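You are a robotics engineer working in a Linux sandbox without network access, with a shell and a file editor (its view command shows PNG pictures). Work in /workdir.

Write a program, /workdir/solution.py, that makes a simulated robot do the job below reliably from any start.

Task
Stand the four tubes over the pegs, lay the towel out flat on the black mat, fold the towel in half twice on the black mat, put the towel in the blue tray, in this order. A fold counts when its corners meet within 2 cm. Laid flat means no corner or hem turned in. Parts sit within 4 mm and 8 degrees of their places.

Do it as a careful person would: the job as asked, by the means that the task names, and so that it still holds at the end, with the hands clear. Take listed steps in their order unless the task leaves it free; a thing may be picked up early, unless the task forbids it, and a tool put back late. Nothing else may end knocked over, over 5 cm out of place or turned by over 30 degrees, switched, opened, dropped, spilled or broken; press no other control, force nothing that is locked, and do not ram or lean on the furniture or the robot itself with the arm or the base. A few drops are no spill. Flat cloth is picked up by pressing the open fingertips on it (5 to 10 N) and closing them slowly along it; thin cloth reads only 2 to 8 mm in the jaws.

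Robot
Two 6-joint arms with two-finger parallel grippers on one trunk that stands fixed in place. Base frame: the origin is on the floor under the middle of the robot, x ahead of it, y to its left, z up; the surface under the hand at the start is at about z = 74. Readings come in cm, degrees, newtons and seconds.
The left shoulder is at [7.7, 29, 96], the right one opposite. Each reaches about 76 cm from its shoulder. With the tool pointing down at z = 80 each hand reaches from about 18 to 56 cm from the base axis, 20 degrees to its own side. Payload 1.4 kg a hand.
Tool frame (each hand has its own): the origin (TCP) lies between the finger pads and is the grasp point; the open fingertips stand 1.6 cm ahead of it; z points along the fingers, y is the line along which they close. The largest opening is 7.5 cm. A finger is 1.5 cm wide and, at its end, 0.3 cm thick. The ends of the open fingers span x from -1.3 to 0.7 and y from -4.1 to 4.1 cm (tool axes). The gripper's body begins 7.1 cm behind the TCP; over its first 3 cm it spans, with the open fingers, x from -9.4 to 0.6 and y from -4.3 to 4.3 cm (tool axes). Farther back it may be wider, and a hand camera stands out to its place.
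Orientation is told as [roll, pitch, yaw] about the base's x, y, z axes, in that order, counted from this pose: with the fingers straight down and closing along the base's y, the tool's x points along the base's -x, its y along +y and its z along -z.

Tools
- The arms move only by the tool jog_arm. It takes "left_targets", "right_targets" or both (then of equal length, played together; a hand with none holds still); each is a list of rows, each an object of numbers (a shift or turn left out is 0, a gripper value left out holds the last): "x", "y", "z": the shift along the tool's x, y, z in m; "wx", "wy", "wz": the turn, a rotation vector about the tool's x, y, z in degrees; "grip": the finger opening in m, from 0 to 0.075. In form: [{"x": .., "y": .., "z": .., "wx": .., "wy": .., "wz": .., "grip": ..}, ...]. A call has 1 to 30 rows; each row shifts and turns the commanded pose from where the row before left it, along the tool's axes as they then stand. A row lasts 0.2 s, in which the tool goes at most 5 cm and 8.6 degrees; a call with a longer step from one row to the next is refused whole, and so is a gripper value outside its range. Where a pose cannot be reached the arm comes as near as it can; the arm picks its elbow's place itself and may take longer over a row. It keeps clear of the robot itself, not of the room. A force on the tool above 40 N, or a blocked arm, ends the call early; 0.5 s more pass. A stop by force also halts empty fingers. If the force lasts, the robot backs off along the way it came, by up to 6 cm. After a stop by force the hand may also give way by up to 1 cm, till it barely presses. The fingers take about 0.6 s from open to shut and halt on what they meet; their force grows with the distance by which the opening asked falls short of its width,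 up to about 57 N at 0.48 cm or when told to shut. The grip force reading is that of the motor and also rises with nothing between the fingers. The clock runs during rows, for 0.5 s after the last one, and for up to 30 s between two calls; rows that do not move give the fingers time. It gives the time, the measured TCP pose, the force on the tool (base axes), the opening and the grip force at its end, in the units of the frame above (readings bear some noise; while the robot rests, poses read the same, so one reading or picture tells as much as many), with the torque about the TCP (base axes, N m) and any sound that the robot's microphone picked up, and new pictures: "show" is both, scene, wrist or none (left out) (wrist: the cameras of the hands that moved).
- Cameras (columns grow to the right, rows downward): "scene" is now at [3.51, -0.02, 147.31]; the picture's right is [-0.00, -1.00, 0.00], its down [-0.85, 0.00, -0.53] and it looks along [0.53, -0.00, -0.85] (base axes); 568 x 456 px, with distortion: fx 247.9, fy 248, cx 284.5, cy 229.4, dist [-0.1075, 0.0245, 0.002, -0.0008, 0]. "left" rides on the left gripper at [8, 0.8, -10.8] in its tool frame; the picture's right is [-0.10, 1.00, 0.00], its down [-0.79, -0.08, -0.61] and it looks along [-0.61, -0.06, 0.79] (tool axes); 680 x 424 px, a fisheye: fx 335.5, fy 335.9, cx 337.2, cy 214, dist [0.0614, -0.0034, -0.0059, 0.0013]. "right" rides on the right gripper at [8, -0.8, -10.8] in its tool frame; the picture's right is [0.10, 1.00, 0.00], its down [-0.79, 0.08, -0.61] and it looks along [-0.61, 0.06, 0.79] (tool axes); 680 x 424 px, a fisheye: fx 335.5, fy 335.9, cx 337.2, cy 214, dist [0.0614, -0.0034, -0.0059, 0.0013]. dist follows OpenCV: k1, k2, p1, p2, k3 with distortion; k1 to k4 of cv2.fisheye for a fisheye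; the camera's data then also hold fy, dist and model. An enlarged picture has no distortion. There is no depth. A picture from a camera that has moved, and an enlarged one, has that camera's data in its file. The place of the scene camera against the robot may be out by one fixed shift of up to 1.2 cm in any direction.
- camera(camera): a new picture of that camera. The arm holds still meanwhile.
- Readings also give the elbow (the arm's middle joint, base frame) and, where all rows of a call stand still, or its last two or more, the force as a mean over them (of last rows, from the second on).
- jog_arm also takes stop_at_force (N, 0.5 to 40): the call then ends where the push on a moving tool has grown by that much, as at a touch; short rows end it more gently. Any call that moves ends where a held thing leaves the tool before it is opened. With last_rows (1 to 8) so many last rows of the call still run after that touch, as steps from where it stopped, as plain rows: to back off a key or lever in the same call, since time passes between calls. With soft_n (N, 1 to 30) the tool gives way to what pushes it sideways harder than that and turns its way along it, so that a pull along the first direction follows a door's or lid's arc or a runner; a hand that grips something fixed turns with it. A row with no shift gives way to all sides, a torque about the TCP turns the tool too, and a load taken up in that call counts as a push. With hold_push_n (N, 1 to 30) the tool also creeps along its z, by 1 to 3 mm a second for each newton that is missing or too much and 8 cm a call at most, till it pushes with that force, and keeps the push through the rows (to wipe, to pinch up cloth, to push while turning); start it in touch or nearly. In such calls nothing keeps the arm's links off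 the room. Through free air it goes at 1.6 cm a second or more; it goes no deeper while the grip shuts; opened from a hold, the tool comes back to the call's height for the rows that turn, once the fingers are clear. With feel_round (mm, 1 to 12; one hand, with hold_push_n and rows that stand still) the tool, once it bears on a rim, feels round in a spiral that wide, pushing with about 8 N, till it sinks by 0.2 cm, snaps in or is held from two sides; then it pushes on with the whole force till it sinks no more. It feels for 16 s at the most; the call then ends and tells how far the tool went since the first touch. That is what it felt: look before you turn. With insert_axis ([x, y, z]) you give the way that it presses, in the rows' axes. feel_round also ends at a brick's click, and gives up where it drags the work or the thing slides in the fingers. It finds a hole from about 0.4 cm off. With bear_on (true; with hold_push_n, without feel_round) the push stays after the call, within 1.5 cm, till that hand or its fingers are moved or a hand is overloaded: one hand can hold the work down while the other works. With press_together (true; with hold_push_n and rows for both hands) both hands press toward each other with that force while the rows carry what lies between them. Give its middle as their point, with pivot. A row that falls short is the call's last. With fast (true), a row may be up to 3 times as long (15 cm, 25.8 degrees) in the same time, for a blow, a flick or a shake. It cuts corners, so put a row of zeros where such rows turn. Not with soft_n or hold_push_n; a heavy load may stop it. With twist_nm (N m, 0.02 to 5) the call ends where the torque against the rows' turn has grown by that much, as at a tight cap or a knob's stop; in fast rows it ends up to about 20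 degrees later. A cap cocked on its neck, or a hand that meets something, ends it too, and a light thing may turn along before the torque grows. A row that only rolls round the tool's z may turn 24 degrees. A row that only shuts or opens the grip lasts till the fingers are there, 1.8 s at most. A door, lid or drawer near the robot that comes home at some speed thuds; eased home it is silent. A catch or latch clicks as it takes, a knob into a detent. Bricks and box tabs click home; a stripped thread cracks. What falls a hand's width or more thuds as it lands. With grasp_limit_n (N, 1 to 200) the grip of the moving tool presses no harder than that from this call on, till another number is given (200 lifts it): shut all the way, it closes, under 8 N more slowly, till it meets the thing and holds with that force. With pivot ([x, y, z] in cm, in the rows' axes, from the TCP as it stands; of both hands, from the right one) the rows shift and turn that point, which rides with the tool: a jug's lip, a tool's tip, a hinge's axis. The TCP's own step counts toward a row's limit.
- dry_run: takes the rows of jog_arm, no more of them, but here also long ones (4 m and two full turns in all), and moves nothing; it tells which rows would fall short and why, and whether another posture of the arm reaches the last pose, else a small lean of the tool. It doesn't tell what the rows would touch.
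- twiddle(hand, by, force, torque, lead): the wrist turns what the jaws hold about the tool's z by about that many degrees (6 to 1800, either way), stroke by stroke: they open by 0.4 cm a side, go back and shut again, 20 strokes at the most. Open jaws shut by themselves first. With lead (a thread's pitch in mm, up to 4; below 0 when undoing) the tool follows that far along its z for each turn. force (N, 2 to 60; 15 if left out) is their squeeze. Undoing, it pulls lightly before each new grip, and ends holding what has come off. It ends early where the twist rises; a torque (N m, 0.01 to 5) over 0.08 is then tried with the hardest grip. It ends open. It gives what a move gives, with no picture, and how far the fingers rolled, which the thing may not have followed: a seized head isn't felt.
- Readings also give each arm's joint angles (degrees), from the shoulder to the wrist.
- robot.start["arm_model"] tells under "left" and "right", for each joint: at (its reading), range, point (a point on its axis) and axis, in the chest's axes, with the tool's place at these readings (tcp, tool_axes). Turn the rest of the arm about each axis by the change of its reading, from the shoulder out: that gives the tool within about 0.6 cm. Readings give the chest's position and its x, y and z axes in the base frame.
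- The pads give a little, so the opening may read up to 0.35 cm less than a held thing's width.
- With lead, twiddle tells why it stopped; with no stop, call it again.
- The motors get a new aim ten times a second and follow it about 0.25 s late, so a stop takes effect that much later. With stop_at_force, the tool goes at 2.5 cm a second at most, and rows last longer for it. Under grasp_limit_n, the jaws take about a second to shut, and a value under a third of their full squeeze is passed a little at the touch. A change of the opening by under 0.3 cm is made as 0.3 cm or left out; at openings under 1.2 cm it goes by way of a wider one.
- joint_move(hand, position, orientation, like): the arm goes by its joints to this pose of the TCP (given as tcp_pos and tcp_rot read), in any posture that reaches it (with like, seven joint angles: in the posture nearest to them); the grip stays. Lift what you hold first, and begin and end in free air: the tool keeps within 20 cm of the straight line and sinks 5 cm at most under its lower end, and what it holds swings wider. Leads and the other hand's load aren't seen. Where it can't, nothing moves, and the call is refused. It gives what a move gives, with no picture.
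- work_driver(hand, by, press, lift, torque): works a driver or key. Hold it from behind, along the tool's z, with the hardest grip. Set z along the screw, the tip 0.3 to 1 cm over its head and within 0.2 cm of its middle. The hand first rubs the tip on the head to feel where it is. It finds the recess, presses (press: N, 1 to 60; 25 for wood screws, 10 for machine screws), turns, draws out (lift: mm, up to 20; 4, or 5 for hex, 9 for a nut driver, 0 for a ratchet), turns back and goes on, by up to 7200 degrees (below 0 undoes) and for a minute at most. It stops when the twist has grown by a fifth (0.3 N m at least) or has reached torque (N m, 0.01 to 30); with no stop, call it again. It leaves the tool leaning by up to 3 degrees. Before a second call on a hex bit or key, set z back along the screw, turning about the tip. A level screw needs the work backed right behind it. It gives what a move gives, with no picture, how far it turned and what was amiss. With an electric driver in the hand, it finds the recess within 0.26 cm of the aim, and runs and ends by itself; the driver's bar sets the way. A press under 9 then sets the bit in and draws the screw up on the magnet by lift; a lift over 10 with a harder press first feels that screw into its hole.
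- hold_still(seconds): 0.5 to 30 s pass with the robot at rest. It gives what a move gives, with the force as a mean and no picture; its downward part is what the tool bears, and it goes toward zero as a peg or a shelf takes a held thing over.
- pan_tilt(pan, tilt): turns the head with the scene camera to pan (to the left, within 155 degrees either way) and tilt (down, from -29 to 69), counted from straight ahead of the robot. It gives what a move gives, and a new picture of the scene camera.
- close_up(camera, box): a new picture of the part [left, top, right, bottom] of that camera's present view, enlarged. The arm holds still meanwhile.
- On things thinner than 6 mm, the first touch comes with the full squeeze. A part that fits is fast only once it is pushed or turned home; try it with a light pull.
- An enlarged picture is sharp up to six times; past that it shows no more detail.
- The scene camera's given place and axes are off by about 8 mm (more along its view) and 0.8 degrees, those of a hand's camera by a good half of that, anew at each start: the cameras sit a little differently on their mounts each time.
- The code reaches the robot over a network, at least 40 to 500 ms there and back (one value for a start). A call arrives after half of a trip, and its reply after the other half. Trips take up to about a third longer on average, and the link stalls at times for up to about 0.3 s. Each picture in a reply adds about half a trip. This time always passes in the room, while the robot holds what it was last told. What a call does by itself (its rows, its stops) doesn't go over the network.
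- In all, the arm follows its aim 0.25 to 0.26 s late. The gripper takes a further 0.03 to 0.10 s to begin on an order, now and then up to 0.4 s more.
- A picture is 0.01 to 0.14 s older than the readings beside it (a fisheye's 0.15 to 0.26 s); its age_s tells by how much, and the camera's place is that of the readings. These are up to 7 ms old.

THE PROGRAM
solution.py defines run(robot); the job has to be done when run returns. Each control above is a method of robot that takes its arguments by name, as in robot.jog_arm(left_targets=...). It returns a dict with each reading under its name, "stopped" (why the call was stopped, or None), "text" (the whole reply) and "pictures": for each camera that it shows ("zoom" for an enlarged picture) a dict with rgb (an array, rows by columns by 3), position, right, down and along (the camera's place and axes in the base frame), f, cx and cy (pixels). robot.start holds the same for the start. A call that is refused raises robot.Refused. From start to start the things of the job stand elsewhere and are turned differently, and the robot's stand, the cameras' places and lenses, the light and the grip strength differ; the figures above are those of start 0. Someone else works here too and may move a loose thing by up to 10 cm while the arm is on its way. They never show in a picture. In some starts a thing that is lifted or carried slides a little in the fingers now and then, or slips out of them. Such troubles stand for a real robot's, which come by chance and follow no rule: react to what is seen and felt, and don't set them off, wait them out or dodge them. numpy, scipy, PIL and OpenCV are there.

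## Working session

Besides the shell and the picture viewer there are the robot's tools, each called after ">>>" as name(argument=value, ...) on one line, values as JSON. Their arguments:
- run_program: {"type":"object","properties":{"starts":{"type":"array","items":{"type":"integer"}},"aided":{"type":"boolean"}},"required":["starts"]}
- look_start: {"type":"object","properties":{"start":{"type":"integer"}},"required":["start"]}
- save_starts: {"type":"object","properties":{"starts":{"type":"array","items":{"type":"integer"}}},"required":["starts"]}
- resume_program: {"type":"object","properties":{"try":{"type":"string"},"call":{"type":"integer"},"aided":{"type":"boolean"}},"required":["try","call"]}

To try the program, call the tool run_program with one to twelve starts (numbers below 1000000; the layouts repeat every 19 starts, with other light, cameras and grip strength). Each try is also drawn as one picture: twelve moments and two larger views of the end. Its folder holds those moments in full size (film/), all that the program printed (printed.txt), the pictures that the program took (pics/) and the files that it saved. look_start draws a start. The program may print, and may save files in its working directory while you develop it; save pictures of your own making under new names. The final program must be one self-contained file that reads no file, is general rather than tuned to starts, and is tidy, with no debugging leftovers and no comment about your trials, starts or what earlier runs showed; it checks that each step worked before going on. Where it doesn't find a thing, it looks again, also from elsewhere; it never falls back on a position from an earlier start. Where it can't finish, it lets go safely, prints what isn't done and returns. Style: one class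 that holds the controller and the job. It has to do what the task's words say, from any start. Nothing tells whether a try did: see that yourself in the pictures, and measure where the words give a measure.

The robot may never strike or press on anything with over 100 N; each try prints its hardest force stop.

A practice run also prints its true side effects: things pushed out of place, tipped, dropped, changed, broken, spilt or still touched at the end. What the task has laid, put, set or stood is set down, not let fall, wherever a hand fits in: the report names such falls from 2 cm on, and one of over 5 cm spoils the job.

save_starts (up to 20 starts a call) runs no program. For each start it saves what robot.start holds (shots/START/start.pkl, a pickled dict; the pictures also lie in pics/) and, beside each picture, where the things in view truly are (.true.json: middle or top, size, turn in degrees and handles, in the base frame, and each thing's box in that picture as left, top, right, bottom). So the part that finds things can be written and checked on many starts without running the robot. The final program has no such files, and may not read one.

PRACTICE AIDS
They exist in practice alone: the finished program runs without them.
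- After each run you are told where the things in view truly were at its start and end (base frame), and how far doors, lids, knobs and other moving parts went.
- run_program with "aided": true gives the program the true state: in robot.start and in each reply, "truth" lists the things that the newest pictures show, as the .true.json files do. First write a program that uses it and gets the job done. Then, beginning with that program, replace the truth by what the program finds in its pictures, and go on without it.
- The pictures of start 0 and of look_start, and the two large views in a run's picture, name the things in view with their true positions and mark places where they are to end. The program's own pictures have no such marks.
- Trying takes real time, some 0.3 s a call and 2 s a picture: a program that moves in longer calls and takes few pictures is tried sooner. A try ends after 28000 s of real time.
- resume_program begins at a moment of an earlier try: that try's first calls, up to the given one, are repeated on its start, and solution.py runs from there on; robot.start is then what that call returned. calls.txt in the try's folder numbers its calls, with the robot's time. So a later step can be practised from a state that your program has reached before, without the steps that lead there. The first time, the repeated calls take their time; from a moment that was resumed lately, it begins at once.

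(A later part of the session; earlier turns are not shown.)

```bash
cd /workdir && cat src/h_cloth.py
```

```text
    # ---------------------------------------------------------- handling the towel

    def hold(self, hand, spot, inward, offs=(0, -10, 10), opening=3.5, other=None, edges=None):
        """How to pinch the cloth at its edge: one fingertip lands just inward of a spot, the other beside the cloth.

        offs are the turns that the pinch may have.  edges, at a corner, are the directions of
        the edge that is to be stretched between the hands and of the other one.
        """
        off, flip, lean = self.every(offs, (90, -90), range(-30, 61, 10))
        heading = self.heading(inward) + off
        inward = self.level(heading)
        dips = Rotation.from_rotvec(1.5 * np.cross(inward, UP), degrees=True).as_matrix()
        frames = dips @ self.axes(heading + flip, lean)
        tips = np.r_[spot[:2], MAT_Z] + (1.3 - opening / 2) * inward
        cost = 0.3 * np.abs(lean) + 0.4 * np.abs(off) - 5 * self.level(heading + flip) @ self.level(self.bearing(hand, spot))
        if edges is not None:
            cost += 30 * (frames[..., 0] @ (edges[0] - edges[1]) > 0)
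        i, room = self.best(hand, [tips, tips + 7 * UP], frames, cost, other)
        tab = None if edges is None else edges @ self.turn(90 * np.cross(inward[i], UP)) @ frames[i]
        return dict(tip=tips[i], frame=frames[i], room=room, opening=opening, inward=inward[i], tab=tab)

    def corner_hold(self, hand, corner, toward=None, other=None, bite=1.3):
        """How to pinch a corner; toward is the direction of its edge to the other hand, if that is known."""
        edges = corner["edges"]
        spot, opening = corner["tip"] + bite * edges.sum(0), bite + 2.7
        if toward is None:
            return self.hold(hand, spot, edges.sum(0), range(-45, 46, 15), opening, other)
        edges = edges[np.argsort(-edges @ toward)]
        return self.hold(hand, spot, edges[1], np.arange(0, 91, 15) * np.cross(edges[1], edges[0])[2], opening, other, edges)

    def pinch(self, holds):
        """Press the open fingertips down, close them slowly and lift a little; True if all hands then hold cloth."""
        def above(height):
            return {hand: self.at_tip(hold["tip"] + height * UP, hold["frame"]) for hand, hold in holds.items()}

        self.sweep(above(7), grip=max(hold["opening"] for hold in holds.values()))
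        self.glide({hand: [pose] for hand, pose in above(1.2).items()}, step=2.5)
        self.settle(*holds, within=0.25, tries=3)
        self.glide({hand: [pose] for hand, pose in above(0).items()}, step=0.7)
        self.follow({hand: [self.goal[hand]] for hand in holds}, press=10)
        self.squeeze(holds, 7.5)
        self.grip(dict.fromkeys(holds, 0))
        self.squeeze(holds, 200)
        self.tabs.update({hand: hold["tab"] for hand, hold in holds.items()})
        self.glide({hand: [self.at_tip(self.tip(hand) + 2 * UP, hold["frame"])] for hand, hold in holds.items()}, step=1.5)
        return all(map(self.holding, holds))

    def holding(self, hand):
        return hand in self.tabs and 0.05 < self.now[hand + "_width"] < 2.4

    def lead_tips(self, ways, step=3.5):
        """Lead fingertips through points with axes near to wanted ones (hand: list of both)."""
        at = {hand: self.aim(hand) for hand in ways}
        poses = {hand: [] for hand in ways}
        for stage in zip(*ways.values()):
            at = {hand: self.at_tip(tip, at[hand][1]) for hand, (tip, _) in zip(ways, stage)}
            for hand, (tip, frame) in zip(ways, stage):
                at[hand] = self.easy(hand, tip, frame, at[hand][1], at.get(OTHER[hand]))
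                poses[hand].append(at[hand])
        self.glide(poses, step)

    def let_go(self, outward, low=0.4):
        """Open the fingers a little and stroke the pinched edges flat, outward (hand: direction) and that low; park."""
        self.grip(dict.fromkeys(outward, 1.5))
        ways = {}
        for hand, out in outward.items():
            start, frame = np.r_[self.tip(hand)[:2], MAT_Z], self.aim(hand)[1]
            strokes = ((0.7, low + 0.3), (1.8, low), (3.5, low), (4, 3), (2.5, 10))
            ways[hand] = [(start + far * out + height * UP, frame) for far, height in strokes]
            self.tabs.pop(hand, None)
        self.lead_tips({hand: way[:-1] for hand, way in ways.items()}, step=1)
        self.lead_tips({hand: way[-1:] for hand, way in ways.items()})
        self.park(*outward)

    def put_down(self):
        """After a mishap: lower what is still held onto the mat, let go of it and park."""
        for hand in sorted(HANDS, key=self.holding):
            if self.holding(hand) and self.tip(hand)[2] > MAT_Z + 4:
                with contextlib.suppress(Blocked):
                    self.carry({held: [[*self.mat[:2], MAT_Z + 2.5] + 12 * SIDE[held] * LEFT]
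                                for held in filter(self.holding, HANDS)}, 0)
            self.tabs.pop(hand, None)
            with contextlib.suppress(Blocked):
                self.grip({hand: 3.5})
                self.lead_tips({hand: [(np.maximum(self.tip(hand), [27, -99, MAT_Z + 12]), self.aim(hand)[1])]}, step=2)
            with contextlib.suppress(Blocked):
                self.park(hand)

    # --------------------------------------------------------- spreading the towel

    def carry(self, ways, tilts, yaw=0.0, step=3.5):
        """Lead the fingertips through points (hand: list), the cloth leaving the jaws tilted that far toward a yaw."""
        def axes(hand, tilt):
            tab = self.tabs[hand]
            if tab is None:
                tab = np.array([[0, -SIDE[hand] * 0.87, 0.5], [0, SIDE[hand] * 0.5, 0.87]])
            sheet = np.array([-SIDE[hand] * LEFT, -UP]) @ (self.about(2, yaw) @ self.about(1, -tilt)).T
            return Rotation.align_vectors(sheet, tab)[0].as_matrix()

        self.lead_tips({hand: [(tip, axes(hand, tilt)) for tip, tilt in zip(tips, np.broadcast_to(tilts, len(tips)))]
                        for hand, tips in ways.items()}, step)

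    def span(self):
        return self.length(self.tip("left") - self.tip("right"))

    def abreast(self, middles, width, yaw=0.0):
        """Ways for both hands, that far apart, about a way of the middle between them."""
        return {hand: np.array(middles) + SIDE[hand] * width / 2 * self.level(yaw + 90) for hand in HANDS}

    def home(self):
        """Where the middle of the spread towel's near edge belongs: on the mat, and in good reach."""
        return np.array([np.clip(43.5, self.mat[0] - 2.5, self.mat[0] + 2.7) - TOWEL[1] / 2,
                         np.clip(2, self.mat[1] - 2, self.mat[1] + 2), MAT_Z])

    def hang(self):
        """Lift the cloth that both hands hold clear of the mat and stretch it; gives the length between them."""
        width = np.clip(self.span() - 3, 17, 27)
        top = np.array([52, self.home()[1], MAT_Z + TOWEL[0] + 4])
        self.carry({hand: [self.tip(hand) + 14 * UP, way[0]] for hand, way in self.abreast([top], width).items()}, (0, 20))
        while width - self.span() < 1.2 and width < 44 and all(map(self.holding, HANDS)):
            width += 2
            self.carry(self.abreast([top], width), 20, step=1)
        return self.span()

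    def lay(self, width):
        """Fling the cloth that hangs from both hands onto the mat, toward the robot, and let go.

        Held by a short edge it is laid askew, which brings a long edge into reach.
        """
        near, depth, yaw = self.home() + AHEAD, TOWEL[1], 0
        if width < 27:
            near, depth, yaw = np.array([34, self.mat[1] - 6, MAT_Z]), TOWEL[0] - 2, 25
        away = self.level(yaw)
        self.carry(self.abreast([near + (depth + 3) * away + (depth + 4) * UP], width, yaw), 20, yaw)
        self.call("hold_still", seconds=0.5)
        way = near + np.outer([0.9, 0.62, 0.32, 0.05], (depth + 3) * away) + np.outer([1.03, 0.75, 0.38, 0.11], depth * UP)
        self.carry(self.abreast(way, width, yaw), 30, yaw, FLING)
        self.carry(self.abreast([near + 1.5 * UP], width, yaw), 40, yaw, 1.5)
        self.let_go(dict.fromkeys(HANDS, -away))

    def trail(self, hand):
        """Let the cloth hang from one hand, fling it onto the mat toward that hand's side, and let go."""
        way = np.array([[0, -12, 38], [0, -9, 35], [0, 0, 26], [0, 10, 16], [0, 16, 7], [0, 18, 2]]) * [1, SIDE[hand], 1]
        way = way + [min(self.mat[0] + 2, 45), self.mat[1], MAT_Z]
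        self.tabs[hand] = None
        self.carry({hand: [np.r_[self.tip(hand)[:2], way[0, 2] - 6], way[0]]}, 30)
        self.call("hold_still", seconds=0.5)
        self.carry({hand: way[1:-1]}, 30, step=FLING)
        self.carry({hand: way[-1:]}, 10, step=1.5)
        self.let_go({hand: SIDE[hand] * LEFT}, low=1.0)

    def fetch_towel(self):
        """Grip the heaped towel wherever it lies, deeper till the fingers hold some of it, and trail it onto the mat."""
        spot = self.find_heap() + [-2, 0, 0] + self.dice.uniform(-2, 2, 3) * [1, 1, 0]
        hand = "left" if spot[1] > 0 else "right"
        heading, lean = self.every(self.bearing(hand, spot) + np.array([0, -20, 20]), range(0, 61, 10))
        frames, spot[2] = self.axes(heading, lean), TABLE_Z + 0.8
        frame = frames[self.best(hand, [spot, spot + 10 * UP], frames, 0.3 * lean + 0.1 * np.abs(heading - heading[0]))[0]]
        self.sweep({hand: self.at_tip(spot + 11 * UP, frame)}, grip=2.5)
        self.tabs[hand] = None
        for height in (1.6, 0.8, 0):
            self.move(hand, self.at_tip(spot + (height + 2.5) * UP, frame), step=2, grip=2.5)
            self.settle(hand)
            self.move(hand, self.at_tip(spot + height * UP, frame), step=1.5)
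            self.grip({hand: 0})
            if self.now[hand + "_width"] > 0.13:
                break
        self.move(hand, self.at_tip(spot + 11 * UP, frame))
        if not self.holding(hand):
            raise Blocked("the fingers got no hold of the towel")
        self.trail(hand)

    def pair(self, plan, bite):
        """Holds for both hands at the two tips that promise most: best the ends of a long edge."""
        pairs = []
        for left, right in itertools.permutations(self.tips(plan), 2):
            apart, toward = self.length(right["tip"] - left["tip"]), self.unit(right["tip"] - left["tip"])
            edge = min((left["edges"] @ toward).max(), (-right["edges"] @ toward).max()) > 0.87
            long = TOWEL[0] - 5 < apart < TOWEL[0] + 1.5
            cost = (left["doubt"] + right["doubt"] - 2 * edge - long * (1 + 3 * edge) + 0.3 * max(22 - apart, 0)
                    + toward[1] - 0.03 * (left["tip"][0] + right["tip"][0]) + self.dice.uniform(0, 1))
            if apart > 15 and toward[1] < 0.3:
                pairs.append((cost, left, right, toward if edge else None))
        for _, left, right, toward in sorted(pairs, key=lambda pair: pair[0]):
            first = self.corner_hold("left", left, toward, bite=bite)
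            second = self.corner_hold("right", right, None if toward is None else -toward,
                                      self.at_tip(first["tip"], first["frame"]), bite)
            if min(first["room"], second["room"]) > 0.5:
                return {"left": first, "right": second}
        return None

    def lay_anew(self, plan, misses):
        """Pick the towel up by two tips and lay it down again; True if both hands held it.

        misses tells how often in a row that has failed.
        """
        holds = self.pair(plan, 1.3 + 0.4 * (misses % 3)) if plan["area"] > 150 and misses < 4 else None
        if holds is None:
            self.fetch_towel()
            return True
        if self.pinch(holds):
            width = self.hang()
            if all(map(self.holding, HANDS)):
                self.lay(width - 0.3)
                return True
        elif misses < 2 or not any(map(self.holding, HANDS)):
            self.let_go({hand: -hold["inward"] for hand, hold in holds.items()}, low=0.6)
            return False
        for hand in filter(self.holding, HANDS):
            self.tabs.pop(OTHER[hand])
            self.grip({OTHER[hand]: 3.5})
            self.move(OTHER[hand], (self.aim(OTHER[hand])[0] + 5 * UP, self.aim(OTHER[hand])[1]))
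            self.park(OTHER[hand])
            self.trail(hand)
            return True
        raise Blocked("the towel slipped out of the fingers")

    def spread_towel(self):
        """Lay the towel anew till it is seen to lie flat on the mat; gives its corners."""
        misses = 0
        for passes in range(PASSES):
            plan = self.see_towel()
            corners = self.flat(plan, passes / PASSES)
            if corners is not None:
                return corners
            try:
                misses = 0 if self.lay_anew(plan, misses) else misses + 1
            except Blocked as trouble:
                print("while spreading the towel:", trouble)
                self.put_down()
                misses += 1
        raise Unfinished("the towel would not lie flat")

    # ----------------------------------------------------------- folding the towel

    def pin(self, hand, spot, other):
        """Hold the cloth down at a spot with the shut fingers, clear of the other hand's pose."""
        heading, lean = self.every(self.bearing(hand, spot) + np.arange(-60, 61, 20), range(0, 41, 10))
        frames, cost = self.axes(heading, lean), 0.3 * np.abs(lean - 20) + 0.1 * np.abs(heading - heading.mean())
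        frame = frames[self.best(hand, [spot, spot + 8 * UP], frames, cost, other)[0]]
        self.sweep({hand: self.at_tip(spot + 7 * UP, frame)}, grip=0)
        self.move(hand, self.at_tip(spot + 2 * UP, frame))
        self.move(hand, self.at_tip(spot + 0.2 * UP, frame), step=0.8)
        self.follow({hand: [self.goal[hand]]}, press=12)

    def unpin(self, hand):
        p, frame = self.aim(hand)
        self.move(hand, (p + 2 * UP, frame), (p + 9 * UP, frame))
        self.park(hand)

    def fold_over(self, holds, ends, tilt, low):
        """Lead the held edges in an arch to end points (hand: point), tilting the fingers back that far; let go."""
        ways = {}
        for hand, hold in holds.items():
            way = ends[hand] - hold["tip"]
            ways[hand] = [(hold["tip"] + part * way + max(height * self.length(way), low + 0.5) * UP,
                           self.turn(tilted * tilt * np.cross(UP, self.unit(way))) @ hold["frame"])
                          for part, height, tilted in FOLD]
        self.lead_tips(ways, step=2)
        self.settle(*holds)
        if not all(map(self.holding, holds)):
            raise Blocked("the towel slipped out of the fingers")
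        self.let_go({hand: self.unit(ends[hand] - hold["tip"]) for hand, hold in holds.items()}, low)

    def fold_first(self, corners):
        """Fold the far edge onto the near one, with a hand at each corner."""
        near, far = corners[:2], corners[2:]
        toward, along = self.unit((near - far).sum(0)), self.unit(far[1] - far[0])
        holds = {hand: self.hold(hand, corner + 1.2 * toward + 1.5 * SIDE[hand] * along, toward)
                 for hand, corner in zip(HANDS, far)}
        if not self.pinch(holds):
            self.let_go(dict.fromkeys(HANDS, -toward))
            return False
        apart = self.length(holds["left"]["tip"] - holds["right"]["tip"]) * self.unit(near[0] - near[1])
        self.fold_over(holds, {hand: near.mean(0) + SIDE[hand] * apart / 2 - 1.8 * toward for hand in HANDS}, 30, 0.8)
        return True

    def fold_second(self, left, right):
        """Fold the left end onto the right one, given the corners at both."""
        along = self.unit(right - left)
        ahead = np.cross(UP, along)
        hold = self.hold("left", left + 4 * ahead + 1.9 * along, along, opening=4.2)
        self.pin("right", left + 0.7 * (right - left) + 6 * ahead, self.at_tip(hold["tip"], hold["frame"]))
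        held = self.pinch({"left": hold})
        self.unpin("right")
        if not held:
            self.let_go({"left": -along}, low=0.8)
            return False
        self.fold_over({"left": hold}, {"left": right + 4 * ahead - 2.8 * along}, 10, 1.1)
        return True
```

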